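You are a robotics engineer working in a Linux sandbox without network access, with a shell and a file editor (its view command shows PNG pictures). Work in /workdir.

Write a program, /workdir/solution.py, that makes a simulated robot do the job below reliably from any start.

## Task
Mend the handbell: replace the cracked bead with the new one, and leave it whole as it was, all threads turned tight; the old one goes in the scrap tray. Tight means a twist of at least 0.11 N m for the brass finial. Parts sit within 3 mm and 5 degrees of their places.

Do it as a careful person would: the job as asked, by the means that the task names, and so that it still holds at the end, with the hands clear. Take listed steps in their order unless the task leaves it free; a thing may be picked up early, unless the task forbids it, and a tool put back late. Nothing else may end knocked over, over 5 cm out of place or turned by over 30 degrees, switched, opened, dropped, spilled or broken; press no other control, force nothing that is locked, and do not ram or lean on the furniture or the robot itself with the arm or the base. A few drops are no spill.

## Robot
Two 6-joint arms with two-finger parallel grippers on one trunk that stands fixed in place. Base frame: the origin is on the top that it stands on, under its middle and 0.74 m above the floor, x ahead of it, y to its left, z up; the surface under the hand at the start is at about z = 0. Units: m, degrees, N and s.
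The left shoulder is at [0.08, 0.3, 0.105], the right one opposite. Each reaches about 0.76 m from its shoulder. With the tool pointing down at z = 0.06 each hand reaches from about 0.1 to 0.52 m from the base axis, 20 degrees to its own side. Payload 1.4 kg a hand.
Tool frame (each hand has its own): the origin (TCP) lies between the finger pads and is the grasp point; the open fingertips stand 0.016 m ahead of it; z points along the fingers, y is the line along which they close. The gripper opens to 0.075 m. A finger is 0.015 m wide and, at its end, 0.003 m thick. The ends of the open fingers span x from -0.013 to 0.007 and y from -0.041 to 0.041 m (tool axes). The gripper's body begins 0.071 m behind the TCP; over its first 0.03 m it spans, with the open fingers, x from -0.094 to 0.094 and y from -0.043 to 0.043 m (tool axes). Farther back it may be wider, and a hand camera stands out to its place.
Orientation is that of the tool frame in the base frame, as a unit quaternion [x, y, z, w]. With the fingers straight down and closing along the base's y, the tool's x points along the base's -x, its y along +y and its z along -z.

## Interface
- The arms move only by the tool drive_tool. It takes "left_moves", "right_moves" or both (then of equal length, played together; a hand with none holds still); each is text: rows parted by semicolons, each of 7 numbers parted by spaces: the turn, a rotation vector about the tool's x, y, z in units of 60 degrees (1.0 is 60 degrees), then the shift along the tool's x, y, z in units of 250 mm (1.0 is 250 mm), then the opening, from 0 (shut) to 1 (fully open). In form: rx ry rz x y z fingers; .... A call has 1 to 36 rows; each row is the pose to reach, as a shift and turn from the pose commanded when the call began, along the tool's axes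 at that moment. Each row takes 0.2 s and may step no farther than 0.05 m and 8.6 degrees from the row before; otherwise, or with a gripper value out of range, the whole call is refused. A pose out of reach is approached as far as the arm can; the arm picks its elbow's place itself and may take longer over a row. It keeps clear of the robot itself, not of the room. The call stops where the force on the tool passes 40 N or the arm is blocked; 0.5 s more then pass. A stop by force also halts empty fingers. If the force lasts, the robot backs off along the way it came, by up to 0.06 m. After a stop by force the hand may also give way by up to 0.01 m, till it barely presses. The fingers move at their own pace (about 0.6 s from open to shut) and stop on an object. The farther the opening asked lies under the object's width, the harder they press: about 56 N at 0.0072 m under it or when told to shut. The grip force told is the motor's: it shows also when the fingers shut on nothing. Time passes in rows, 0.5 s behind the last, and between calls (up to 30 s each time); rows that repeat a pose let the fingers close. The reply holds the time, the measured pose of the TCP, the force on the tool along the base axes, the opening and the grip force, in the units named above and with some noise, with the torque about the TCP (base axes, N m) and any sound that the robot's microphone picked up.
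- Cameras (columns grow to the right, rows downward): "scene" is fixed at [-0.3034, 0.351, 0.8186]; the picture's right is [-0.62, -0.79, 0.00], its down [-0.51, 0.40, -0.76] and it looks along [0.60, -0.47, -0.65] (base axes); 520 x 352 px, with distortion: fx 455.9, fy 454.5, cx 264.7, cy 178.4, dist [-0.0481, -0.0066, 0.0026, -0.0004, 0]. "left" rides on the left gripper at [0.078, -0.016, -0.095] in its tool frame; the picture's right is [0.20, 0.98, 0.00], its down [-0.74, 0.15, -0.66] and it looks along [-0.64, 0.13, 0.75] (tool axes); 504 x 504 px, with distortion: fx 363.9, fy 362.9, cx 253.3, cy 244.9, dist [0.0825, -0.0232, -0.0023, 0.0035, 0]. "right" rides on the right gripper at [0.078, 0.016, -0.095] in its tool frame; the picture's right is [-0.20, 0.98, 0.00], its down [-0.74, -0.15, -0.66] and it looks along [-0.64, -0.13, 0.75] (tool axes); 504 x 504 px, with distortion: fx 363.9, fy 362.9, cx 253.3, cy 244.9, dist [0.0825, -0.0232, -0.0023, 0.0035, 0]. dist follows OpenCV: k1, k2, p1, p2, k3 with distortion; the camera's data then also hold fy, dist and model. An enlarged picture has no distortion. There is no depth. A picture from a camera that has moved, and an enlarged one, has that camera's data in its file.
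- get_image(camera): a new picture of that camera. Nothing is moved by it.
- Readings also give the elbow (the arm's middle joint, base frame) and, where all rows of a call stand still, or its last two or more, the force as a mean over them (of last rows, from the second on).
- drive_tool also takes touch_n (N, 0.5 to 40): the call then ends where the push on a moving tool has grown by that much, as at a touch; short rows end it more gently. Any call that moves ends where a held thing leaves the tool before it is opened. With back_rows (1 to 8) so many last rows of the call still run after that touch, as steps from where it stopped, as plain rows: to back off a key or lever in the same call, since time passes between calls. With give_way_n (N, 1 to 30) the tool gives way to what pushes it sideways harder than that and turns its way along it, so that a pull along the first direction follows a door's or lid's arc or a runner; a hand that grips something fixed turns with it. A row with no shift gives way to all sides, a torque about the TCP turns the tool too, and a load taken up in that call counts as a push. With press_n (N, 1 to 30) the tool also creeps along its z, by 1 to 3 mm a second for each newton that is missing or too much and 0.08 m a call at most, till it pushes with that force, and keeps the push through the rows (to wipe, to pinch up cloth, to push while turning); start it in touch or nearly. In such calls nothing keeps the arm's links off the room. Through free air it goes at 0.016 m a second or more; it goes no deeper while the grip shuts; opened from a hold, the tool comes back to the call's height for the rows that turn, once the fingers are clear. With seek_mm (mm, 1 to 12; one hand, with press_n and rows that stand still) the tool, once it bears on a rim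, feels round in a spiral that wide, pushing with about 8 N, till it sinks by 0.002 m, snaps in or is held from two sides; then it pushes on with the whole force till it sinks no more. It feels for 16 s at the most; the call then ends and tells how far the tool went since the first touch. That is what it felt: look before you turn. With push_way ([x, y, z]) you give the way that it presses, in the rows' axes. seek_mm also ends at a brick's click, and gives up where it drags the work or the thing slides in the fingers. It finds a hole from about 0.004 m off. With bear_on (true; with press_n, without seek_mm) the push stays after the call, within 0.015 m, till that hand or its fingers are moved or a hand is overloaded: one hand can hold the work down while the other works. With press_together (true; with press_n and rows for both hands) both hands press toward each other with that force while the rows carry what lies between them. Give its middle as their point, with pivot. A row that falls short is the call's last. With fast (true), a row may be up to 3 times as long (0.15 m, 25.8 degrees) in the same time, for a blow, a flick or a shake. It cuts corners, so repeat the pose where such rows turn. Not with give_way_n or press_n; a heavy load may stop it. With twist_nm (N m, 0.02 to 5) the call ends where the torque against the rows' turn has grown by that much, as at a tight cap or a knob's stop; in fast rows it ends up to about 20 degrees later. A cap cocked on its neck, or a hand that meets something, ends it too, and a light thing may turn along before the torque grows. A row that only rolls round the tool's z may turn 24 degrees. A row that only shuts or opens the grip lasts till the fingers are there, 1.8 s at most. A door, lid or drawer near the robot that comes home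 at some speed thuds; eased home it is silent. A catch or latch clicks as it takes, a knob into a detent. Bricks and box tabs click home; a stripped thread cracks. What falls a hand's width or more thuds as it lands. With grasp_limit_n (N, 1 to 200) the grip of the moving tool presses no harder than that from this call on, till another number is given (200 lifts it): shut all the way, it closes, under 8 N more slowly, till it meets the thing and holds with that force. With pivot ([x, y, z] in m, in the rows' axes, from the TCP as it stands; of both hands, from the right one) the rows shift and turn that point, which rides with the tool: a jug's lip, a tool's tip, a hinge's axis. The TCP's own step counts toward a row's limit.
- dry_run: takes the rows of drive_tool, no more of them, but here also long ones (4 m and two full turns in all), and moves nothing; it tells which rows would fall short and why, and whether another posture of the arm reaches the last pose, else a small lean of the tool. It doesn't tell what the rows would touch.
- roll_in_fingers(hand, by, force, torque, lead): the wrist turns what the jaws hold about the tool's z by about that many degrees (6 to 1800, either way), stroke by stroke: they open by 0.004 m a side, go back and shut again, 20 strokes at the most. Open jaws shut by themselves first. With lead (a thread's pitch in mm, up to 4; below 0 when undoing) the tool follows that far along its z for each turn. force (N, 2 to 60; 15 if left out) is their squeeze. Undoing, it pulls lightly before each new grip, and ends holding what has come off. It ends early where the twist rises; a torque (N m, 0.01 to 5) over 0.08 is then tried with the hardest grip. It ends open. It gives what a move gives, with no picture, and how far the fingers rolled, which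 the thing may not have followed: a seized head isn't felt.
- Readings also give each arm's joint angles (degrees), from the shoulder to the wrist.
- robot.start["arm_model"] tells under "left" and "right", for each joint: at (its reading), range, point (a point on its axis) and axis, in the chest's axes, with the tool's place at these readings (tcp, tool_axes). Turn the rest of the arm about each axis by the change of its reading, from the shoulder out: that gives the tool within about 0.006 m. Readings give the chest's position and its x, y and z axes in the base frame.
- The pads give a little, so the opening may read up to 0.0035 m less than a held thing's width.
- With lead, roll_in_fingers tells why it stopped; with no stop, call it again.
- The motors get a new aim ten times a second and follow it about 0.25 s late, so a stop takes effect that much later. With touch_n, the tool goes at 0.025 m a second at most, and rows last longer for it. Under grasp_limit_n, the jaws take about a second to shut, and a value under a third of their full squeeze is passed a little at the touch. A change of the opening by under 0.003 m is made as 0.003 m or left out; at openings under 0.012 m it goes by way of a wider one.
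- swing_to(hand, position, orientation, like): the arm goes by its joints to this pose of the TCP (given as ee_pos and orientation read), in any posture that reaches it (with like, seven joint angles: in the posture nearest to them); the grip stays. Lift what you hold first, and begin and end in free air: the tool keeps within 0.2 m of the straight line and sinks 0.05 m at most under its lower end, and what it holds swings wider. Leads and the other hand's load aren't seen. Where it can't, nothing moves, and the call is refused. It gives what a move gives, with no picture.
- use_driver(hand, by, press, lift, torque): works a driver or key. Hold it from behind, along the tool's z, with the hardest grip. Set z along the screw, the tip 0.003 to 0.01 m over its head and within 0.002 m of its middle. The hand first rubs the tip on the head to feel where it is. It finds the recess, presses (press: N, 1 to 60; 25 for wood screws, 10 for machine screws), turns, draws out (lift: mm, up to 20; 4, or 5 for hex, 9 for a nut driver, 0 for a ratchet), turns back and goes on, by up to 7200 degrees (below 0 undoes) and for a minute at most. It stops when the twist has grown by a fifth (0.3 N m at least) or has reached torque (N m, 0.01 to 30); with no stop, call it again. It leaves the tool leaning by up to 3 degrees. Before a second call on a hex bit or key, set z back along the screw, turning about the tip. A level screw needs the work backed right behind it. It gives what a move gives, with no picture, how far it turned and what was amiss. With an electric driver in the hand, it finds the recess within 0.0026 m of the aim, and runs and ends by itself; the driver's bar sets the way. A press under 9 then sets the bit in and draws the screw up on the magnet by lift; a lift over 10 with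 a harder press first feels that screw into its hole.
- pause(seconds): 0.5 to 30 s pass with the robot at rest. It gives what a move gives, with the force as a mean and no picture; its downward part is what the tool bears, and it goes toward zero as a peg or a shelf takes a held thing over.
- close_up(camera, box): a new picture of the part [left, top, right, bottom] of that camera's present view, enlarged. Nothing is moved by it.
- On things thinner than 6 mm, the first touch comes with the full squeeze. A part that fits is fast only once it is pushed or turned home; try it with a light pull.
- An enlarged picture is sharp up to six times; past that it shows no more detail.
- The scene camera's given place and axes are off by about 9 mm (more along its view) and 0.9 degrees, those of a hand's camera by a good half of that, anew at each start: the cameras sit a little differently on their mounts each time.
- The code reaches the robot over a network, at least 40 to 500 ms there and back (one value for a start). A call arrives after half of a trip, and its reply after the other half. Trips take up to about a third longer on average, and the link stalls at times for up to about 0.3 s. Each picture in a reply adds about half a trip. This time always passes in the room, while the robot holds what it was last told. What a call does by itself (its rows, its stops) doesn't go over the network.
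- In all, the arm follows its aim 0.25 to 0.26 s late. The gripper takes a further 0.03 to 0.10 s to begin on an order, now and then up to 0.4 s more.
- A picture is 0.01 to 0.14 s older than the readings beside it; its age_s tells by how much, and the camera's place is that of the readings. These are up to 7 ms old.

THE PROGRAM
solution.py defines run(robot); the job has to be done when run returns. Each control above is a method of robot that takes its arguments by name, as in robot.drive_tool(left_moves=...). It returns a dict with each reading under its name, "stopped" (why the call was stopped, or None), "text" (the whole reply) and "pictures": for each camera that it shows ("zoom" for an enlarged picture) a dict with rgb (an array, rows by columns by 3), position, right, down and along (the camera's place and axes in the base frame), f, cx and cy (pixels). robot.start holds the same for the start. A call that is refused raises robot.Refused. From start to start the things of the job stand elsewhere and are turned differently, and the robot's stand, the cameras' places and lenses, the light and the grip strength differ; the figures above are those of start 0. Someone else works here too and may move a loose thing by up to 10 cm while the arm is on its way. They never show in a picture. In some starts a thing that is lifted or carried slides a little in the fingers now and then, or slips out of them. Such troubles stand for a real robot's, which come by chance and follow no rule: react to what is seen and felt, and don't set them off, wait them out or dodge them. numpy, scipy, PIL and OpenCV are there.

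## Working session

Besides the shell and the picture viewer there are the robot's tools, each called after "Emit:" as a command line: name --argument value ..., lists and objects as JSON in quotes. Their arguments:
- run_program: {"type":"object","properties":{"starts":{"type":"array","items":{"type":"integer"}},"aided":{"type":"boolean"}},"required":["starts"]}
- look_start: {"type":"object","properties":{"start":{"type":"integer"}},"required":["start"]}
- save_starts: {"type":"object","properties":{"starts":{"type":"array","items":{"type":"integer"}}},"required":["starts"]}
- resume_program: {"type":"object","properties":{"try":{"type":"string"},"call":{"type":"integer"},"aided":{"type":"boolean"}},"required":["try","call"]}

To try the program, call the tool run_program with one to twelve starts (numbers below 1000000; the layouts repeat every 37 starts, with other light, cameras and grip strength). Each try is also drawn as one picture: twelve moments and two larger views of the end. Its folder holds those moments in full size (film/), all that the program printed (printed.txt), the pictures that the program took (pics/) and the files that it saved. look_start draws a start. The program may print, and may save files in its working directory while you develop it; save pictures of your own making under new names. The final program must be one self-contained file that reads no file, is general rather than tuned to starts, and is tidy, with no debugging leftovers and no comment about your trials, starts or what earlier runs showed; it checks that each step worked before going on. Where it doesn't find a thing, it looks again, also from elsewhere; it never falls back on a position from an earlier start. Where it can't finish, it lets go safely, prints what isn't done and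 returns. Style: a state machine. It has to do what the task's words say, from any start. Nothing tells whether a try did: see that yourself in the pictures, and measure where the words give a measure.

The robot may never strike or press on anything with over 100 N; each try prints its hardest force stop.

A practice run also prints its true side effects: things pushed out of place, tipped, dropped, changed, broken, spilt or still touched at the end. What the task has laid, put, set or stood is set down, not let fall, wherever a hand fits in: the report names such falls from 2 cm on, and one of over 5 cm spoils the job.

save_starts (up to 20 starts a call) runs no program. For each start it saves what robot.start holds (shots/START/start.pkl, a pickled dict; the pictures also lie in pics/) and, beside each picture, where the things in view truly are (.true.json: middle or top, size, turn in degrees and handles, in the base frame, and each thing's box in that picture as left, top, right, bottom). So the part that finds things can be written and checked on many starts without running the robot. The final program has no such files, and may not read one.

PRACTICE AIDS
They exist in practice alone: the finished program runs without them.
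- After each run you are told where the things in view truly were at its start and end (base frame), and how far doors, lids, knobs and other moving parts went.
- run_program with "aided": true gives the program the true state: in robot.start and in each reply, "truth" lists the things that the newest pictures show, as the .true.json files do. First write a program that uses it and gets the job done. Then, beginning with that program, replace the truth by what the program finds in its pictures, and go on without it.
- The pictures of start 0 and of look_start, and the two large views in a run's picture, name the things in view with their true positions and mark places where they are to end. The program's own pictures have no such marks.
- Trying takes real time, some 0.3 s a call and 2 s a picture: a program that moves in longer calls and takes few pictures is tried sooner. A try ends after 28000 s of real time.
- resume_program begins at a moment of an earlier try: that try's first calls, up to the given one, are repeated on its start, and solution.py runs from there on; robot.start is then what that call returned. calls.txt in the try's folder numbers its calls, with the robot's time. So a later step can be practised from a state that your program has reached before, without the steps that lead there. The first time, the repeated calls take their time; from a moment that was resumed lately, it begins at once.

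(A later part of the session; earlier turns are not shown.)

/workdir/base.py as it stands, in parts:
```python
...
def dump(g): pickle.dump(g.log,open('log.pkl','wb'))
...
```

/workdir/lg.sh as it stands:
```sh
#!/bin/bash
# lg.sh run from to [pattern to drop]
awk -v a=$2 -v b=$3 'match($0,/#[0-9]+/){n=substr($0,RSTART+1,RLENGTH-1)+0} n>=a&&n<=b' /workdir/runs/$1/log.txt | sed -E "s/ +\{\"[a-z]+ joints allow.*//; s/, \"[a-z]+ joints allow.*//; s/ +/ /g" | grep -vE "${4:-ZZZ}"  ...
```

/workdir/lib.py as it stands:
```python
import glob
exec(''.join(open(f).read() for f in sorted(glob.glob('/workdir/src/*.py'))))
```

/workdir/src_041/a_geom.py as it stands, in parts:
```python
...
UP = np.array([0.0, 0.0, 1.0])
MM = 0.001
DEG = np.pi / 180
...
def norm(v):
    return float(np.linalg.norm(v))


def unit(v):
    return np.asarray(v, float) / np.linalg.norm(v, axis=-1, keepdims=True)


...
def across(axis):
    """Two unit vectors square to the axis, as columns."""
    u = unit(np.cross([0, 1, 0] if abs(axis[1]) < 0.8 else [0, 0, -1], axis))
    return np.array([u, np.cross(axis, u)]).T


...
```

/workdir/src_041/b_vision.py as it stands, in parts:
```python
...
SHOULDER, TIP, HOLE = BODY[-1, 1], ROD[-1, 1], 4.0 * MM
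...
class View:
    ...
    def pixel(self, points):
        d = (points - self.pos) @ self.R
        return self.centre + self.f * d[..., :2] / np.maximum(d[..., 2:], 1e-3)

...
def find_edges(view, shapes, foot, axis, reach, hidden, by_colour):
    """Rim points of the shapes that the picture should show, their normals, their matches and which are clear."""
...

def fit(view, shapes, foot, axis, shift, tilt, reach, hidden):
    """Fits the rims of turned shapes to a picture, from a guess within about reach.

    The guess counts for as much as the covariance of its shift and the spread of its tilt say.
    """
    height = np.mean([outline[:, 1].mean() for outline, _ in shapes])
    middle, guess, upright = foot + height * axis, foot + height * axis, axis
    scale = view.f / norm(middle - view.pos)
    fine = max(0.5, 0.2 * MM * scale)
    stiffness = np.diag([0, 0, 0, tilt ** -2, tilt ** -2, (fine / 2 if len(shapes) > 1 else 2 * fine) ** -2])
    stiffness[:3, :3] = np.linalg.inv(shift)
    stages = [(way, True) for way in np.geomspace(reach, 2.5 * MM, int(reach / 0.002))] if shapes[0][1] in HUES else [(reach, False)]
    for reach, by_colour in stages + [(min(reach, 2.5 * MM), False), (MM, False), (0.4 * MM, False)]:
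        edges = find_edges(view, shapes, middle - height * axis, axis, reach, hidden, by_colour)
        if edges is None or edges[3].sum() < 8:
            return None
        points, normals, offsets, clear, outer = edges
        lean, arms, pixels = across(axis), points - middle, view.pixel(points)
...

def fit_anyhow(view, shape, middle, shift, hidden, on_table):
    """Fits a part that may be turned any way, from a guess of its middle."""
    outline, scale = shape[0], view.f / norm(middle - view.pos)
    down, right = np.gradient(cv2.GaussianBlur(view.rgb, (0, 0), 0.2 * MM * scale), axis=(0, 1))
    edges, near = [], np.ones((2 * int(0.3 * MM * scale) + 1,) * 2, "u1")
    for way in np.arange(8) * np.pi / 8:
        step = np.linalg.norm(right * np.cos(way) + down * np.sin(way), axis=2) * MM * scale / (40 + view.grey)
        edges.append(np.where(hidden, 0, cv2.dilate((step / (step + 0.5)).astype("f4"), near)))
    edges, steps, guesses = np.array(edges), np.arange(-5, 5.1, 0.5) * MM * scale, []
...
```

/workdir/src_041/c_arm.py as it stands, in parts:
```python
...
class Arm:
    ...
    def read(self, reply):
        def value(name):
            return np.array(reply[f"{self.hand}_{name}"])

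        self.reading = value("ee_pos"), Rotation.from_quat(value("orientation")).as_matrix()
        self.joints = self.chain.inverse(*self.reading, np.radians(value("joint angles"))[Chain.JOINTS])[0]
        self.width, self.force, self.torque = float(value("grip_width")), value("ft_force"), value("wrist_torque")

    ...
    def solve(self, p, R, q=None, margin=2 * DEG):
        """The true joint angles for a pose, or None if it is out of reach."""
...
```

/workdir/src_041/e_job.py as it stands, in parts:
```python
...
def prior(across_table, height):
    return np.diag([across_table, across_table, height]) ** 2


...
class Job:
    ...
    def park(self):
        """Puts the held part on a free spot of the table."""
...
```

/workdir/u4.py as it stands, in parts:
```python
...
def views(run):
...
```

```bash
cd /workdir && cat > u20.py <<'E'
from u4 import *
import glob,re
np.set_printoptions(precision=1,suppress=True)
def vec(s): return np.array([float(x) for x in re.findall(r'-?\d+\.?\d*',s)])
def depth(f,which):
    v=f['view']; foot,axis=f['foot'],f['axis']; o=f['shapes'][0][0]; mid=foot+o[-1,1]/2*axis
    P,N,off,cl,outer=find_edges(v,f['shapes'],foot,axis,0.5*MM,f['hidden'],False)
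    m=cl&(outer if which=='o' else ~outer if which=='h' else True)
    if m.sum()<8: return np.nan
    P,N,off=P[m],N[m],off[m]; u=v.pixel(P); ray=unit(mid-v.pos); B=np.c_[ray,across(ray)]; d=lambda m:((v.pixel(P+1e-5*m)-u)*N).sum(1)/1e-5
    J=np.array([d(B[:,i]+0*P) for i in range(3)]+[d(np.cross(np.cross(axis,e),P-mid)) for e in across(axis).T]).T
    x=np.zeros(5)
    for k in range(6):
        w=1/(1+((J@x-off)/1.5)**2)**2
        x=np.linalg.solve(J.T@(w[:,None]*J)+np.diag([1,1,1,(1.5*DEG)**-2*10,(1.5*DEG)**-2*10]),J.T@(w*off))
    return x[0]*1000
rows=[]
for d in [x for a in sys.argv[1:] for x in sorted(glob.glob(f'runs/{a}*'))]:
    F={f['n']:f for f in views(d) if f['ok'] and len(f['shapes'])==1 and abs(f['args'][3]-1.5*DEG)<1e-9}
    state='';n=0;park={}
    for l in open(d+'/log.txt'):
        m=re.match(r'\s+#(\d+) fit',l)
        if m: n=int(m.group(1))
        if l.startswith('=='): state=l.split()[2]; held=None; done=False
        m=re.match(r'\s+held (.*?) \[(.*?)\].*err\[(.*?)\]',l)
        if m and n in F and held is None:
            held=(m.group(1),vec(m.group(3)),F[n])
            if state=='park': park.setdefault(held[0],[depth(F[n],w) for w in 'oha'])
        m=re.match(r'\s+bell \[(.*?)\] err\[(.*?)\]',l)
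        if m and held and state=='thread' and not done:
            e=held[1]-vec(m.group(2)); f=held[2]; ray=unit(f['foot']-f['view'].pos); done=True
            r=[e@ray]+[depth(f,w) for w in 'oha']+park.get(held[0],[np.nan]*3)
            rows.append((held[0],d[5:],r))
for nme in sorted({r[0] for r in rows}):
    A=np.array([r[2] for r in rows if r[0]==nme]); print(nme)
    for r in rows:
        if r[0]==nme: x=np.array(r[2]); print('   ',r[1].ljust(12),'err %.1f'%x[0],'after size',x[0]+x[1:4],'park size',x[4:])
E
python u20.py 042 039
```

```text
finial
    042_start0   err -0.2 after size [0.4 nan 0.4] park size [0.5 nan 0.5]
    042_start1   err 2.2 after size [ 1. nan  1.] park size [-2.1  nan -2.1]
    042_start28  err 2.8 after size [1.3 nan 1.3] park size [-0.9  nan -0.9]
    042_start31  err 1.1 after size [ 1. nan  1.] park size [-0.4  nan -0.4]
    042_start32  err 1.7 after size [-0.5  nan -0.5] park size [-1.1  nan -1.1]
    039_start10  err -0.6 after size [-1.1  nan -1.1] park size [-0.9  nan -0.9]
green bead
    042_start0   err 3.0 after size [ 2. -0.  2.] park size [ 1.7 -0.2  1.7]
    042_start1   err 2.3 after size [ 2. -0.  2.] park size [ 1.  -0.8  0.9]
    042_start28  err 0.1 after size [-0.2 -2.7 -0.2] park size [ 0.8 -1.4  0.8]
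    042_start31  err 0.8 after size [ 1.7 -0.8  1.6] park size [ 0.6 -1.1  0.6]
    042_start32  err 3.7 after size [ 2.2 -0.9  2.1] park size [ 1.2 -1.6  1.2]
    042_start32  err 2.3 after size [ 1.3 -1.7  1.2] park size [ 1.2 -1.6  1.2]
    039_start10  err 1.0 after size [ 0.4 -2.6  0.3] park size [ 0.5 -2.8  0.5]
    039_start27  err -2.7 after size [-0.9 -3.3 -0.8] park size [-0.  -2.8 -0.1]
lower silver bead
    042_start0   err 3.0 after size [ 1.5 -2.   1.2] park size [ 1.9 -1.3  1.5]
    042_start1   err 1.8 after size [ 1.  -2.3  0.5] park size [ 1.9 -1.2  1.4]
    042_start28  err -1.0 after size [ 0.1 -3.2 -0.5] park size [ 0.1 -3.8 -0.4]
    042_start31  err 2.1 after size [ 1.6 -2.   1.4] park size [ 0.9 -2.3  0.2]
    042_start32  err 0.7 after size [ 0.7 -0.5  1. ] park size [ 1.5 -0.8  1. ]
    039_start10  err 0.2 after size [ 0.6 -3.7  0.2] park size [ 0.3 -3.6  0.1]
    039_start27  err -5.1 after size [-4.  -5.3 -3.2] park size [ 0.3 -3.  -0.1]
new bead
    042_start0   err 0.4 after size [ 1.1 -0.2  0.9] park size [nan nan nan]
    042_start1   err 2.6 after size [2.9 3.1 2.8] park size [nan nan nan]
    042_start28  err -2.3 after size [-0.4 -0.1 -0.5] park size [nan nan nan]
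    042_start31  err 2.5 after size [ 2.  -1.9  2. ] park size [nan nan nan]
    042_start32  err 0.4 after size [ 1.1 -0.8  0.9] park size [nan nan nan]
    039_start10  err 1.2 after size [ 0.8 -0.7  0.7] park size [nan nan nan]
    039_start27  err -1.6 after size [-2.  -5.2 -2.1] park size [nan nan nan]
orange bead
    042_start0   err 0.3 after size [-0.8 -0.9 -0.4] park size [ 0.5 -2.4  0.6]
    042_start1   err -0.2 after size [-0.4 -0.1 -0.1] park size [-0.7 -1.6 -0.4]
    042_start28  err -1.4 after size [-1.2 -2.4 -0.9] park size [ 0.1 -0.9  0.4]
    042_start31  err 1.2 after size [ 0.3 -1.1  0.3] park size [-0.1 -1.5 -0.1]
    042_start32  err 2.8 after size [1.8 0.3 2.1] park size [ 0.4 -1.5  0.4]
    039_start10  err -0.2 after size [-1.5 -2.7 -1.4] park size [-0.2 -1.9 -0.1]
    039_start27  err -3.8 after size [-2.4 -3.2 -2.1] park size [-1.2 -1.7 -1. ]
upper silver bead
    042_start0   err 0.8 after size [ 0.4 -2.9  0. ] park size [-1.1 -4.1 -1.4]
    042_start1   err -0.2 after size [ 1.1 -2.7  0.5] park size [ 0.6 -2.5  0.2]
    042_start28  err 2.4 after size [ 1.2 -3.1  0.8] park size [-1.1 -4.3 -1.5]
    042_start31  err 0.2 after size [ 1.6 -1.8  1.1] park size [ 0.7 -2.8  0.3]
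    042_start32  err 1.0 after size [ 1.  -1.6  0.7] park size [ 0.2 -2.8 -0.3]
    039_start10  err -1.1 after size [-0.9 -4.9 -1.4] park size [-0.1 -3.9 -0.5]
    039_start27  err -4.0 after size [-2.7 -5.1 -2.7] park size [-1.4 -4.4 -1.6]
```

```bash
cd /workdir && cat > u21.py <<'E'
exec(open('u20.py').read().split('rows=[]')[0])
def bdepth(f,off0,sz,st):
    v=f['view']; foot,axis=f['foot'],f['axis']; tip=foot+TIP*axis
    P,N,off,cl,outer=find_edges(v,f['shapes'],foot,axis,0.5*MM,f['hidden'],False)
    P,N,off=P[cl],N[cl],off[cl]; u=v.pixel(P); ray=unit(tip-v.pos); d=lambda m:((v.pixel(P+1e-5*m)-u)*N).sum(1)/1e-5
    J=np.array([d(np.eye(3)[i]+0*P) for i in range(3)]+[d(np.cross(np.cross(axis,e),P-foot)) for e in across(axis).T]+[np.ones(len(P))]).T
    x=np.zeros(6); K=np.diag([1,1,sz**-2,st**-2,st**-2,off0**-2]); x0=np.r_[0,0,-foot[2],UP@across(axis),0]
    for k in range(6):
        w=0.1/0.5**2/(1+((J@x-off)/0.75)**2)**2
        x=np.linalg.solve(J.T@(w[:,None]*J)+K,J.T@(w*off)+K@x0)
    return (x[:3]+TIP*across(axis)@x[3:5])@ray*1000, x[5]
rows=[]
for d in [x for a in sys.argv[1:] for x in sorted(glob.glob(f'runs/{a}*'))]:
    VV=[f for f in views(d) if f['ok']]
    F={f['n']:f for f in VV if len(f['shapes'])==1 and abs(f['args'][3]-1.5*DEG)<1e-9}; Bf={f['n']:f for f in VV if len(f['shapes'])>1}
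    state='';n=0;park={}
    for l in open(d+'/log.txt'):
        m=re.match(r'\s+#(\d+) fit',l)
        if m: n=int(m.group(1))
        if l.startswith('=='): state=l.split()[2]; held=None; done=False
        m=re.match(r'\s+held (.*?) \[(.*?)\].*err\[(.*?)\]',l)
        if m and n in F and held is None:
            held=(m.group(1),vec(m.group(3)),F[n])
            if state=='park': park.setdefault(held[0],depth(F[n],'o'))
        m=re.match(r'\s+bell \[(.*?)\] err\[(.*?)\]',l)
        if m and held and state=='thread' and not done:
            e=held[1]-vec(m.group(2)); f=held[2]; ray=unit(f['foot']-f['view'].pos); done=True; b=Bf[n]
            lean=(b['axis']-UP)@ray*TIP*1000
            r=[e@ray,depth(f,'o'),park.get(held[0],np.nan),lean,lean+bdepth(b,0.25,0.01,3*DEG)[0],lean+bdepth(b,0.02,0.01,3*DEG)[0],lean+bdepth(b,2,0.01,3*DEG)[0],bdepth(b,2,0.01,3*DEG)[1]]
            rows.append((held[0],d[5:],r))
pickle.dump(rows,open('v/depth.pkl','wb'))
print('err size park lean free.25 free.02 free2 off')
for r in rows: print(r[1].ljust(12),r[0][:8].ljust(8),np.array(r[2]))
A=np.array([r[2] for r in rows]); A[:,2]=np.nan_to_num(A[:,2],nan=0.5)
np.set_printoptions(precision=2)
for cols in ([],[1],[3],[4],[5],[6],[1,3],[1,4],[1,5],[1,6],[1,2],[1,2,3],[1,2,4],[1,2,5],[1,2,6]):
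    X=np.c_[A[:,cols],np.ones(len(A))]; c=np.linalg.lstsq(X,A[:,0],rcond=None)[0]; print(cols,c,'%.2f'%(A[:,0]-X@c).std())
E
python u21.py 042 039
```

```text
err size park lean free.25 free.02 free2 off
042_start0   new bead [ 0.4  0.7  nan -0.  -1.4 -0.6 -1.8 -0.2]
042_start0   lower si [ 3.  -1.5  1.9 -0.1  0.5  1.  -0.1 -0.2]
042_start0   green be [ 3.  -0.9  1.7  0.  -0.1  0.3 -0.7 -0.1]
042_start0   orange b [ 0.3 -1.1  0.5 -0.1  1.2  1.3  1.2 -0. ]
042_start0   upper si [ 0.8 -0.4 -1.1  0.   1.   1.   0.6 -0.2]
042_start0   finial   [-0.2  0.6  0.5  0.   0.9  0.9  1.5  0.2]
042_start1   new bead [ 2.6  0.3  nan  0.  -0.2 -0.6  0.3  0.1]
042_start1   lower si [ 1.8 -0.9  1.9  0.  -1.3 -1.2 -1.3 -0. ]
042_start1   green be [ 2.3 -0.3  1.   0.  -1.7 -1.8 -1.7  0. ]
042_start1   orange b [-0.2 -0.2 -0.7 -0.1 -0.7 -0.7 -0.6  0. ]
042_start1   upper si [-0.2  1.3  0.6 -0.  -0.6 -0.6 -0.5  0. ]
042_start1   finial   [ 2.2 -1.3 -2.1 -0.1  0.5  0.5  0.5 -0. ]
042_start28  new bead [-2.3  1.9  nan  0.1 -2.  -1.5 -2.3 -0.2]
042_start28  lower si [-1.   1.1  0.1  0.  -1.3 -1.1 -1.4 -0.1]
042_start28  green be [ 0.1 -0.2  0.8 -0.  -1.4 -1.2 -1.7 -0.1]
042_start28  orange b [-1.4  0.2  0.1  0.1 -1.9 -1.6 -2.3 -0.1]
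042_start28  upper si [ 2.4 -1.2 -1.1  0.2  0.3  0.4 -0.2 -0.2]
042_start28  finial   [ 2.8 -1.5 -0.9  0.1  1.1  1.1  0.5 -0.2]
042_start31  new bead [ 2.5 -0.5  nan  0.1 -2.4 -2.2 -2.5 -0. ]
042_start31  lower si [ 2.1 -0.5  0.9  0.  -1.1 -1.7 -0.3  0.2]
042_start31  green be [ 0.8  0.9  0.6  0.1 -1.2 -1.4  1.5  0.3]
042_start31  orange b [ 1.2 -0.9 -0.1  0.1  0.2 -0.1  1.1  0.3]
042_start31  upper si [ 0.2  1.4  0.7  0.1 -0.1 -0.3  0.9  0.3]
042_start31  finial   [ 1.1 -0.1 -0.4 -0.   1.3  1.2  3.1  0.8]
042_start32  new bead [ 0.4  0.8  nan  0.1 -0.7 -0.5 -0.9 -0.1]
042_start32  lower si [ 0.7 -0.   1.5  0.  -0.2 -0.  -0.3 -0.1]
042_start32  green be [ 3.7 -1.5  1.2  0.1 -0.3 -0.1 -0.5 -0.1]
042_start32  green be [ 2.3 -1.   1.2  0.1 -1.1 -0.9 -1.3 -0.1]
042_start32  orange b [ 2.8 -1.   0.4  0.1 -0.1 -0.3  0.2  0.1]
042_start32  upper si [ 1.  -0.1  0.2  0.2  1.7  1.6  2.1  0.2]
042_start32  finial   [ 1.7 -2.2 -1.1 -0.   0.6  0.5  1.3  0.3]
039_start10  new bead [ 1.2 -0.4  nan  0.  -2.3 -3.4 -0.2  0.3]
039_start10  lower si [ 0.2  0.3  0.3 -0.  -4.2 -4.8 -2.6  0.2]
039_start10  green be [ 1.  -0.5  0.5  0.1 -3.2 -4.2 -0.4  0.4]
039_start10  orange b [-0.2 -1.4 -0.2  0.1  0.9  1.  -2.4 -1. ]
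039_start10  upper si [-1.1  0.2 -0.1 -0.  -0.7 -0.7 -0.1  0.2]
039_start10  finial   [-0.6 -0.5 -0.9 -0.  -0.3 -0.3  0.6  0.4]
039_start27  new bead [-1.6 -0.4  nan -0.1 -0.5 -0.2 -0.7 -0.1]
039_start27  lower si [-5.1  1.1  0.3  0.1 -1.4 -1.2 -1.6 -0.1]
039_start27  green be [-2.7  1.8 -0.   0.1 -0.9 -0.4 -1.7 -0.2]
039_start27  orange b [-3.8  1.3 -1.2 -0.1 -0.9 -0.6 -1.7 -0.3]
039_start27  upper si [-4.   1.3 -1.4  0.1 -0.1 -0.1 -0.6 -0.3]
[] [0.48] 1.99
[1] [-1.43  0.3 ] 1.39
[3] [1.85 0.42] 1.99
[4] [0.29 0.65] 1.96
[5] [0.16 0.57] 1.98
[6] [0.44 0.66] 1.90
[1, 3] [-1.44  3.23  0.19] 1.37
[1, 4] [-1.47 -0.11  0.23] 1.39
[1, 5] [-1.47 -0.13  0.22] 1.38
[1, 6] [-1.36  0.19  0.38] 1.37
[1, 2] [-1.43  0.68  0.15] 1.26
[1, 2, 3] [-1.44  0.66  2.67  0.06] 1.24
[1, 2, 4] [-1.41  0.7   0.06  0.19] 1.25
[1, 2, 5] [-1.43  0.67 -0.01  0.15] 1.26
[1, 2, 6] [-1.33  0.77  0.31  0.27] 1.20
```

```bash
cd /workdir && cat > u22.py <<'E'
from u4 import *
import glob,re,inspect
np.set_printoptions(precision=1,suppress=True)
def vec(s): return np.array([float(x) for x in re.findall(r'-?\d+\.?\d*',s)])
src=open('src/b_vision.py').read(); a=src.index('def fit(view'); b=src.index('def fit_anyhow')
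exec(src[a:b].replace('(fine / 2 if len(shapes) > 1 else 2 * fine)','(fine/20)').replace('def fit(','def fit2('))
def depth(f):
    v=f['view']; o=f['shapes'][0][0]; h=o[-1,1]/2; mid=f['foot']+h*f['axis']; ray=unit(mid-v.pos); foot,axis=f['foot'],f['axis']
    for k in range(2):
        s=fit2(v,f['shapes'],foot,axis,prior(MM,MM)+0.01**2*np.outer(ray,ray),1.5*DEG,MM,f['hidden'])
        if s is None: return np.nan,np.nan
        foot,axis=s.foot,s.axis
    return norm(foot+h*axis-v.pos)*1000, norm(mid-v.pos)*1000
rows=[]
for d in [x for a in sys.argv[1:] for x in sorted(glob.glob(f'runs/{a}*'))]:
    F={f['n']:f for f in views(d) if f['ok'] and len(f['shapes'])==1 and abs(f['args'][3]-1.5*DEG)<1e-9}
    state='';n=0;seq=[];cur=None
    for l in open(d+'/log.txt'):
        m=re.match(r'\s+#(\d+) fit',l)
        if m: n=int(m.group(1))
        if l.startswith('=='):
            state=l.split()[2]; held=None; done=False
            if state=='fetch': seq=[]
        m=re.match(r'\s+held (.*?) \[(.*?)\].*err\[(.*?)\]',l)
        if m and n in F:
            seq.append(depth(F[n])); held=(m.group(1),vec(m.group(3)),F[n],seq[-1])
        m=re.match(r'\s+bell \[(.*?)\] err\[(.*?)\]',l)
        if m and held and state=='thread' and not done:
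            e=held[1]-vec(m.group(2)); f=held[2]; ray=unit(f['foot']-f['view'].pos); done=True
            rows.append((held[0],d[5:],e@ray,held[3][1]-e@ray,seq))
pickle.dump(rows,open('v/depth2.pkl','wb'))
for nme in sorted({r[0] for r in rows}):
    print(nme)
    for r in rows:
        if r[0]==nme: print('   ',r[1].ljust(12),'err %.1f'%r[2],'by size',np.array([s[0] for s in r[4]])-r[3])
E
python u22.py 042 039
```

```text
finial
    042_start0   err -0.2 by size [1.5 0.7 0.6]
    042_start1   err 2.2 by size [1.1 1.1 1. ]
    042_start28  err 2.8 by size [1.  1.  1.2]
    042_start31  err 1.1 by size [-0.4  0.9  1.2]
    042_start32  err 1.7 by size [ 0.1 -0.6 -0.5]
    039_start10  err -0.6 by size [-1.  -1.1]
green bead
    042_start0   err 3.0 by size [2.3 1.9 2. ]
    042_start1   err 2.3 by size [2.1 1.9 1.8]
    042_start28  err 0.1 by size [-0.2 -0.4 -0.3]
    042_start31  err 0.8 by size [2.1 1.6 1.5]
    042_start32  err 3.7 by size [2.  2.  2.  2.  2.  1.9]
    042_start32  err 2.3 by size [1.1 1.1 1.1 1.1 1.1 1.1]
    039_start10  err 1.0 by size [0.3 0.2]
    039_start27  err -2.7 by size [-0.8 -0.8]
lower silver bead
    042_start0   err 3.0 by size [1.6 0.6 0.1]
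    042_start1   err 1.8 by size [ 0.9  0.4 -0. ]
    042_start28  err -1.0 by size [-0.  -0.1 -0.4]
    042_start31  err 2.1 by size [ 0.8  0.7 -0.1]
    042_start32  err 0.7 by size [1.5 0.9 1.2]
    039_start10  err 0.2 by size [-0.5 -0.5]
    039_start27  err -5.1 by size [-2.3 -2.5 -6.8]
new bead
    042_start0   err 0.4 by size [0.7 1.  0.9]
    042_start1   err 2.6 by size [2.7 2.4 2.3]
    042_start28  err -2.3 by size [1.  0.8 0.7]
    042_start31  err 2.5 by size [1.4 1.5 1.5]
    042_start32  err 0.4 by size [1.4 1.  0.6]
    039_start10  err 1.2 by size [1.1 0.2]
    039_start27  err -1.6 by size [-2.  -2.1]
orange bead
    042_start0   err 0.3 by size [ 0.7 -0.6 -0.2]
    042_start1   err -0.2 by size [ 0.2 -0.1  0. ]
    042_start28  err -1.4 by size [-1.1 -1.1 -0.9]
    042_start31  err 1.2 by size [0.4 0.5 0.5]
    042_start32  err 2.8 by size [2.1 1.6 1.8]
    039_start10  err -0.2 by size [-1.4 -1.5]
    039_start27  err -3.8 by size [-1.3 -1.6 -8.8]
upper silver bead
    042_start0   err 0.8 by size [ 0.5 -0.4 -0.8]
    042_start1   err -0.2 by size [ 0.2  0.2 -0.3]
    042_start28  err 2.4 by size [ 0.7  0.3 -0.6]
    042_start31  err 0.2 by size [1.5 1.1 0.9]
    042_start32  err 1.0 by size [0.6 0.5 0.8]
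    039_start10  err -1.1 by size [-1.6 -1.7 -1.5]
    039_start27  err -4.0 by size [-1.9 -2.1 -7.4 -6.6 -0.9  0.8 -6.8]
```

```bash
cd /workdir && for r in 042_start27 042_start28 042_start1 042_start31; do echo $r; W=130 ./lg.sh $r 100 400 "drive|dry|twists" | awk '/^==/{s=$3} s=="park"' | grep -E "==|fit|held|errors" | sed -E 's/ tilt.*//; s/ n[0-9]+ share.*//; s/ t=.*held=/ /; s/ pitch.*err/ err/' | awk '/^==/{printf "\n%s %s %s:", $2,$3,$4; next} {printf " |%s",$0}' | sed -E 's/ +/ /g; s/\|  ?#[0-9]+ fit [a-z]+x1/ f/g; s/axis\[[^]]*\]//g; s/(held|part) [a-z ]+ \[/\1[/g' | cut -c1-170; echo; done; W=170 ./lg.sh 042_start27 232 262
```

```text
042_start27

#186 park finial:  f d[-0.1 0.1 0.9]  | held[ 1.6 0.1 17.4] err[ 0.8 -4.5 -2.8]  f d[-0.2 0. -1.2]  | errors [ 0.1 0.1 -1. 0.5 2.4 -3.4 0.1 0.2 1. ] [ 5.7 -1.2 -5.8] [ 1.
#213 park upper:  f d[-0.1 0.1 0.4]  | held[ 2.7 0.1 17.9] err[-0.1 -4.9 -1.4]  f d[-0.1 0.1 -1.8]  | errors [ 0.1 0.2 -0.8 0.5 2.4 -3.4 -0. 0.1 0.9] [ 5.7 -1.2 -5.8] [ 1
#263 park orange:  f d[-0.2 0. 0.1]  | held[ 2.4 0.1 18.4] err[ 0.7 -6.1 -1.9]  f d[-0.2 0.2 -2.9]  | errors [ 0.1 0.1 0.1 0.5 2.4 -3.3 0. -0.1 0.9] [ 5.7 -1.2 -5.8] [ 1.
#288 park green:  f d[-0.1 0. 0.6]  | held[ 4.7 0.1 18.4] err[ 2.3 -3.8 0.4]  f d[-0.1 -0.2 1.5]  | errors [ 0.1 0.1 0.3 0.5 2.4 -3.3 0. -0.1 0.9] [ 5.7 -1.2 -5.8] [ 1. 0
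#313 park lower:  f d[-0. 0.1 0.9]  | held[ 2.7 0.1 16.9] err[ 0.6 -5.8 -1.3]  f d[ 0.1 -0. 0.7]  | errors [ 0.1 0.1 0.2 0.5 2.4 -3.3 0.1 -0.1 0.9] [ 5.7 -1.2 -5.8] [ 1. 

042_start28

#174 park finial:  f d[-0. -0.1 0.6]  | held[ 1.1 0.1 17.6] err[19.1 7. 0.4]  f d[ 1. -0.7 0.6]  | errors [ 0.1 0.4 -2.3 -3.3 0.4 0.8 0.1 0.2 0.2] [ 1.5 -4.2 -0.4] [ 0.3 
#203 park upper:  f d[ 0. -0.1 0.2]  | held[ 2.2 -0. 17.9] err[18.8 6.9 1.6]  f d[ 0.9 -0.3 3. ]  | errors [ 0.2 0.4 -2.7 -3.3 0.4 0.8 0.1 0.3 0.2] [ 1.4 -4.2 -0.5] [ 0.3
#229 park orange:  f d[-0.1 0.1 0.6]  | held[ 2.3 0.1 17. ] err[18.9 3.2 -0.3]  f d[-0.5 0.2 0. ]  | errors [ 0.2 0.4 -2.7 -3.3 0.4 0.8 0.1 0.3 0.2] [ 1.4 -4.2 -0.5] [ 0.
#255 park green:  f d[-0. 0.2 0.6]  | held[ 4.7 0.1 18. ] err[19.9 4.8 1.6]  f d[ 0.8 -0.7 1.5]  | errors [ 0.2 0.3 -2.8 -3.4 0.4 0.8 0.1 0.3 0.1] [ 1.4 -4.2 -0.5] [ 0.3 
#291 park lower:  f d[-0.1 -0. 0. ]  | held[ 1.6 0. 17.6] err[19.3 3. -0.6]  f d[ 0.5 -1.2 -0.4]  | errors [ 0.2 0.3 -2.8 -3.4 0.4 0.8 0.1 0.3 0.1] [ 1.4 -4.2 -0.5] [ 0.3

042_start1

#152 park finial:  f d[ 0.1 -0.6 -0.4]  | held[ 1.9 -0.4 18.8] err[ 6.8 2.1 -1. ]  f d[ 0.2 -0.3 -0.8]  | errors [ 0. 0.6 -1.8 0.1 2.4 1.1 -0.1 0.2 0.2] [-2.6 -2. 6.5] [-
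#177 park upper:  f d[-0. 0.1 0.5]  | held[ 2.8 0.1 17.3] err[ 5.4 -0.4 1.1]  f d[ 0.7 -0.5 3. ]  | errors [-0. 0.4 -2.4 -0. 2.4 1.1 0. 0.3 0.3] [-2.6 -2.1 6.6] [-0. 0.4 
#204 park orange:  f d[-0.1 -0. 0.1]  | held[ 2.1 0. 19.4] err[ 5.1 -3.4 0.5]  f d[-0.2 -0.1 0.5]  | errors [-0. 0.4 -2.6 -0. 2.4 1.1 0. 0.4 0.3] [-2.6 -2.1 6.6] [-0. 0.4
#229 park green:  f d[-0. 0.3 0.6]  | held[ 5.8 0.2 19. ] err[5.8 0.4 0.6]  f d[ 0.3 -0.2 1.6]  | errors [-0. 0.3 -2.9 -0.1 2.4 1.1 0. 0.4 0.3] [-2.6 -2.1 6.6] [-0. 0.4 -
#254 park lower:  f d[-0.1 0.2 0.7]  | held[ 1.9 0.2 16.4] err[ 4.4 -0.7 1.3]  f d[-0.3 0.3 2.7]  | errors [-0. 0.4 -3.4 -0.1 2.4 1. 0. 0.5 0.3] [-2.6 -2.1 6.5] [-0. 0.4 

042_start31

#169 park finial:  f d[ 0.2 0.2 -0.1]  | held[ 1.9 0.5 17.8] err[ 4.3 2. -1.1]  f d[ 0.3 0.6 -0.3]  | errors [ 0. 0.1 -1. -0. 2.5 -2.2 -0.1 0.2 0.5] [-11.8 0.6 6.5] [-0.2
#195 park upper:  f d[ 0.1 -0. 0.8]  | held[ 2.6 0. 16.2] err[-0.9 4.9 0.6]  f d[0.1 0. 1.6]  | errors [ 0. 0.2 -1.5 -0.1 2.5 -2.2 -0.1 0.3 0.5] [-11.8 0.6 6.5] [-0.2 0.3
#227 park orange:  f d[-0.1 0. 0.2]  | held[ 2.7 -0. 16.8] err[3.3 3. 2.4]  f d[-0.4 -0.3 3.1]  | errors [ 0. -0. -1.9 -0.1 2.5 -2.2 0. 0.4 0.6] [-11.8 0.7 6.5] [-0.2 0.3
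#254 park green:  f d[ 0.1 -0. 0.4]  | held[ 4.8 0.1 18. ] err[-2.1 6.3 -0.8]  f d[ 0.1 -0.6 0.1]  | errors [ 0. -0. -1.9 -0.1 2.5 -2.2 0. 0.4 0.6] [-11.8 0.7 6.5] [-0.2 
#304 park lower:  f d[-0. 0. 0.]  | held[ 2.8 -0. 18.9] err[0.5 3.2 1.3]  f d[0.4 0.3 2.5]  | errors [ 0. -0. -2.5 -0.1 2.5 -2.2 -0. 0.5 0.6] [-11.8 0.7 6.5] [-0.2 0.3 -0

 #233 drive r 12 p[ 100.7 -138.2 188.9] w42.7 F[-1. -0.3 -3.2] Tz0.07 
 #234 fit orangex6 d[1.8 1.1 0.4] axis[ 0.1 -0. ] n217 share 0.93 0.93
 bell [ 109.8 -138. 0.4] err[ 2.8 -2. 0.4] tilt 0 yaw -99.0 finial z 0.012 yaw -97.0
 #235 drive r 4 p[ 102.3 -135.2 141.8] w42.7 F[0.7 1.5 1.8] Tz0.03 
 #236 fit orangex6 d[-1.5 -1.2 0.2] axis[ 0.1 -0. ] n248 share 0.92 0.92
 bell [ 108.3 -139.2 0.2] err[ 1.3 -3.2 0.2] tilt 0 yaw -99.0 finial z 0.012 yaw -97.0
 #237 drive r 2 p[ 100.2 -134.2 141.3] w42.7 F[ 2.3 -0.5 2.7] Tz0.02 
 #238 fit orangex6 d[-0.5 0.8 0.1] axis[ 0.1 -0.1] n251 share 0.91 0.91
 bell [ 107.7 -138.5 0.1] err[ 0.7 -2.5 0.1] tilt 0 yaw -99.0 finial z 0.012 yaw -97.0
 #239 drive r 2 p[ 99.5 -133.8 141.2] w42.7 F[-0.7 -2. -0.7] Tz-0.03 
 #240 fit orangex6 d[-0. 0.8 -0. ] axis[ 0.1 -0.1] n252 share 0.91 0.91
 bell [ 107.7 -137.7 -0. ] err[ 0.7 -1.7 -0. ] tilt 0 yaw -99.0 finial z 0.012 yaw -97.0
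 #241 drive r 3 {'grasp_limit_n': 25} p[ 99.5 -133.9 141.1] w23.8 F[-0.6 0.1 3.9] Tz-0.01 
 #242 drive r 5 p[ 100.2 -132.3 186.4] w0.0 F[ 0.3 -1. -0.8] Tz0.00 stopped in row 4 (right hand): the held thing left the tool; the commanded pose is now the measured on
!! trouble the right arm was stopped (stopped in row 4 (right hand): the held thing left the tool; the commanded pose is now the measured one)
== #242 recover t=406 held=orange bead stack=3
 #243 drive r 3 p[ 100.2 -132.2 186.3] w41.5 F[ 0.3 -0.5 0.5] Tz0.00 
 #245 drive r 2 p[ 100.8 -130.9 195.1] w41.5 F[ 0. -1.1 -4. ] Tz0.03 
== #245 take_stock t=409 held=None stack=3
 #248 drive r 4 p[ 85.8 -168.7 206.7] w41.5 F[ 1.3 -0.1 -2.2] Tz0.06 
 #249 fit greenx5 d[ 1.7 -0.4 0.3] axis[-0. 0.1] n204 share 0.83 0.83
 bell [ 109.4 -138.1 0.3] err[ 2.4 -3.1 0.3] tilt 0 yaw -98.0 finial z 0.012 yaw -97.0
 #250 fit orangex1 d[-0.1 -0. -0.2] axis[-0. -0.] n136 share 0.82 0.82
== #250 take_off t=411 held=None stack=4
 #253 drive r 4 p[ 103.6 -137.6 189.9] w41.5 F[0.5 0.4 3.5] Tz-0.04 
 #254 fit orangex6 d[-1.1 -0.4 0.3] axis[0. 0.] n218 share 0.94 0.94
 bell [ 108.3 -138.5 0.3] err[ 1.3 -3.5 0.3] tilt 0 yaw -98.0 finial z 0.012 yaw -97.0
 #255 drive r 4 p[ 99.4 -138.4 141.5] w41.5 F[2. 1.7 3.2] Tz0.03 
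 #256 fit orangex6 d[-0.7 0.7 -0.1] axis[ 0. -0.] n273 share 0.97 0.97
 bell [ 107.5 -137.8 -0.1] err[ 0.5 -2.8 -0.1] tilt 0 yaw -98.0 finial z 0.012 yaw -97.0
 #257 drive r 2 p[ 98.1 -136.3 140.8] w41.5 F[ 1.2 -1.4 1.3] Tz0.04 
 #258 fit orangex6 d[ 0.4 0.1 -0.1] axis[-0. -0.] n270 share 0.96 0.96
 bell [ 107.9 -137.7 -0.1] err[ 0.9 -2.7 -0.1] tilt 0 yaw -98.0 finial z 0.012 yaw -97.0
 #259 drive r 2 p[ 98.4 -135.4 140. ] w41.5 F[-1.2 -1.5 -3. ] Tz-0.03 
 #260 fit orangex6 d[ 0.5 0.3 -0.1] axis[-0. -0.] n269 share 0.97 0.97
 bell [ 108.4 -137.4 -0.1] err[ 1.4 -2.4 -0.1] tilt 0 yaw -98.0 finial z 0.012 yaw -97.0
 #261 drive r 2 p[ 98.7 -135. 139.9] w41.5 F[-0.7 -1.9 -3.5] Tz-0.04 
 #262 drive r 3 {'grasp_limit_n': 25} p[ 99.5 -134.5 140.5] w23.6 F[-0.2 1.1 0.2] Tz-0.05 
```

```bash
cd /workdir && for r in 042_start0 042_start1 042_start31 042_start32 039_start10 041_start27; do echo $r; python - <<E
import re
s='';out=[]
for l in open('runs/$r/log.txt'):
    if l.startswith('=='):
        if l.split()[2] in('unscrew','tighten'): out.append('\n '+l.split()[2])
        s=l.split()[2]; h=l
    m=re.search(r'yaw (\S+) finial z (\S+) yaw (\S+)',l)
    if m and (s in('unscrew','tighten','inspect') or s=='thread' and 'finial' in h):
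        t='%d/%d'%(float(m.group(2))*1000,float(m.group(3))-float(m.group(1)))
        if 'comes' in l: t=l.split()[2]+':'+t
        if s=='thread': t='\n thread '+t
        if not out or out[-1]!=t: out.append(t)
    m=re.search(r'twists (\S+)',l)
    if m: out.append('(%s)'%m.group(1))
print(' '.join(out))
E
done; W=150 ./lg.sh 042_start0 473 492
```

```text
042_start0

 unscrew 158/0 (138) 158/138 (138) 159/275 (138) 159/53 (138) 159/192 (138) 160/-28 (138) 160/112 (138) 160/249 (138) 160/27 (138) 161/165 (138) 161/303 (138) 161/84 (138) 162/224 (138) 162/2 (138) 162/139 (98) 163/237 (98) False:163/-22 163/-22 (98) True:172/74 
 thread 180/46 (-69) 
 tighten 163/-24 (-138) 162/198 (-138) 162/60 (-138) 162/281 (-138) 161/141 (-138) 161/2 (-138) 161/223 (-138) 161/86 (-138) 160/307 (-138) 160/168 (-138) 160/28 (-138) 159/249 (-138) 159/111 (-138) 159/-27 (-138) 158/195 (-139) 158/57 (-30) 158/29
042_start1

 unscrew 158/0 (158) 158/158 (158) 159/-45 (158) 159/113 (158) 159/271 (158) 160/70 (158) 160/228 (159) 160/27 (158) 161/185 (158) 161/-16 (158) 162/144 (158) 162/-56 (158) 162/104 (108) 163/214 (108) False:163/-36 163/-36 (108) True:174/74 
 thread 183/45 (-69) 
 tighten 163/-23 (-158) 162/177 (-158) 162/17 (-158) 162/219 (-158) 161/60 (-158) 161/262 (-158) 161/105 (-158) 160/-53 (-158) 160/150 (-159) 160/-7 (-159) 159/195 (-158) 159/37 (-159) 158/239 (-159) 158/83 (-52) 158/33
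042_start31

 unscrew 158/0 (158) 158/159 (158) 159/-42 (159) 159/118 (159) 159/-81 (158) 160/80 (158) 160/240 (159) 161/38 (158) 161/196 (158) 161/-6 (158) 162/152 (158) 162/-51 (158) 162/106 (108) 163/214 (108) False:163/-37 163/-37 (108) True:176/73 
 thread 182/46 (-69) 
 tighten 163/-23 (-159) 162/175 (-158) 162/17 (-159) 162/217 (-158) 161/59 (-159) 161/261 (-158) 161/104 (-158) 160/-54 (-159) 160/147 (-158) 160/-10 (-159) 159/192 (-158) 159/35 (-158) 159/237 (-159) 158/81 (-73) 158/14
042_start32

 unscrew 158/0 (158) 158/159 (158) 159/-41 (158) 159/120 (158) 159/-80 (158) 160/79 (158) 160/237 (158) 161/35 (158) 161/192 (158) 161/-10 (158) 162/148 (158) 162/-54 (158) 162/102 (108) 163/210 (108) False:163/-42 163/-42 (108) True:175/68 
 thread 185/41 (-69) 
 tighten 163/-26 (-158) 162/172 (-158) 162/13 (-158) 162/214 (-158) 161/56 (-158) 161/258 (-158) 161/101 (-158) 160/-57 (-158) 160/147 (-158) 160/-11 (-158) 159/191 (-158) 159/33 (-158) 159/236 (-159) 158/79 (-70) 158/11
039_start10

 unscrew 158/0 (158) 158/159 (158) 159/-41 (158) 159/121 (158) 159/-79 (158) 160/80 (158) 160/238 (158) 161/36 (158) 161/193 (159) 161/-9 (158) 162/149 (158) 162/-53 (158) 162/104 (108) 163/212 (108) False:163/-40 163/-39 (108) True:173/69 
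 thread 181/41 (-99) 
 tighten 163/-57 (-148) 162/152 (-149) 162/3 (-149) 162/214 (-148) 161/64 (-148) 161/-85 (-148) 161/125 (-148) 160/-26 (-148) 160/186 (-148) 160/36 (-148) 159/247 (-148) 159/98 (-148) 159/-53 (-149) 158/158 (-145) 158/16
041_start27

 thread 180/8 (-39) 
 tighten 163/-32 (-119) 162/209 (-118) 162/89 (-118) 162/-30 (-118) 162/212 (-118) 161/93 (-118) 161/-29 (-119) 161/213 (-119) 161/94 (-118) 160/-27 (-118) 160/215 (-119) 160/96 (-118) 160/-24 (-118) 159/217 (-119) 159/98 (-119) 159/-21 (-118) 159/219 (-119) 158/102 (-112) 158/-7
 #473 drive r 3 {'grasp_limit_n': 200} p[204.4 -14.2 18.8] w22.9 F[-2.6 -3.4 -0.3] Tz-0.06 
 #474 drive r 4 p[205.1 -12.7 52.5] w22.6 F[ 0.5 0.2 -4.7] Tz0.01 
 #475 fit goldx1 d[-0.2 -0.2 -0.9] axis[0.4 0.8] n81 share 1.00 1.00
 held finial [ 2.6 0.1 19.3] pitch 11 roll 0 err[8.7 1.2 0.2] tilt 0 yaw -82.0
== #475 thread t=751 held=finial stack=5
 #478 drive r 16 p[235.6 -83.9 187.3] w22.6 F[-2.1 -2.8 -4. ] Tz0.00 
 #479 fit goldx1 d[-0. 0. 0.1] axis[0.5 0.2] n80 share 1.00 1.00
 held finial [ 2.6 0.1 19.2] pitch 11 roll -0 err[ 8.8 -2.6 -0.1] tilt 1 yaw -96.0
 #480 fit silverx7 d[-0.2 0.7 -0.3] axis[0. 0.] n194 share 0.97 0.97
 bell [245.6 -81.3 -0.3] err[ 8.6 -2.3 -0.3] tilt 0 yaw -142.0 finial z 0.18 yaw -96.0
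 #481 drive r 3 p[237.4 -83.3 178.1] w22.6 F[3.2 4.3 2.4] Tz-0.02 
 #482 drive r 4 p[238.2 -84.8 170.5] w22.6 F[2.3 3.7 3.9] Tz-0.05 
 #483 fit goldx1 d[-0.1 -0. -0.1] axis[0.5 0.3] n78 share 0.97 0.97
 held finial [ 2.7 0.2 19.3] pitch 11 roll -0 err[ 9.3 -2.6 -0.1] tilt 1 yaw -96.0
 #485 drive r 5 {'press_n': 14} p[239.8 -83.6 168.7] w22.6 F[-2.9 -1.5 11.5] Tz0.10 
 #486 drive r 3 {'press_n': 14} p[239.6 -83.3 168.6] w22.6 F[-2.9 -1.6 11.5] Tz0.09 
 #487 drive r 3 {'press_n': 14} p[239.7 -83.3 168.4] w22.6 F[-0.3 2.8 18.7] Tz0.08 
 #488 drive r 3 {'press_n': 14} p[239.9 -83. 168.4] w22.6 F[-1.1 -0.1 13.1] Tz0.07 
 #489 drive r 3 {'press_n': 14} p[240.1 -83. 168.1] w22.6 F[-0.9 -0.3 15.9] Tz0.08 
 #490 drive r 3 {'press_n': 14} p[240. -82.7 168.3] w22.6 F[ 1.2 1. 17.1] Tz0.09 
 twists -69 0.09 [0.1, 0.09, 0.08, 0.07, 0.08, 0.09] grip 55.8
== #490 tighten t=772 held=finial stack=6
```

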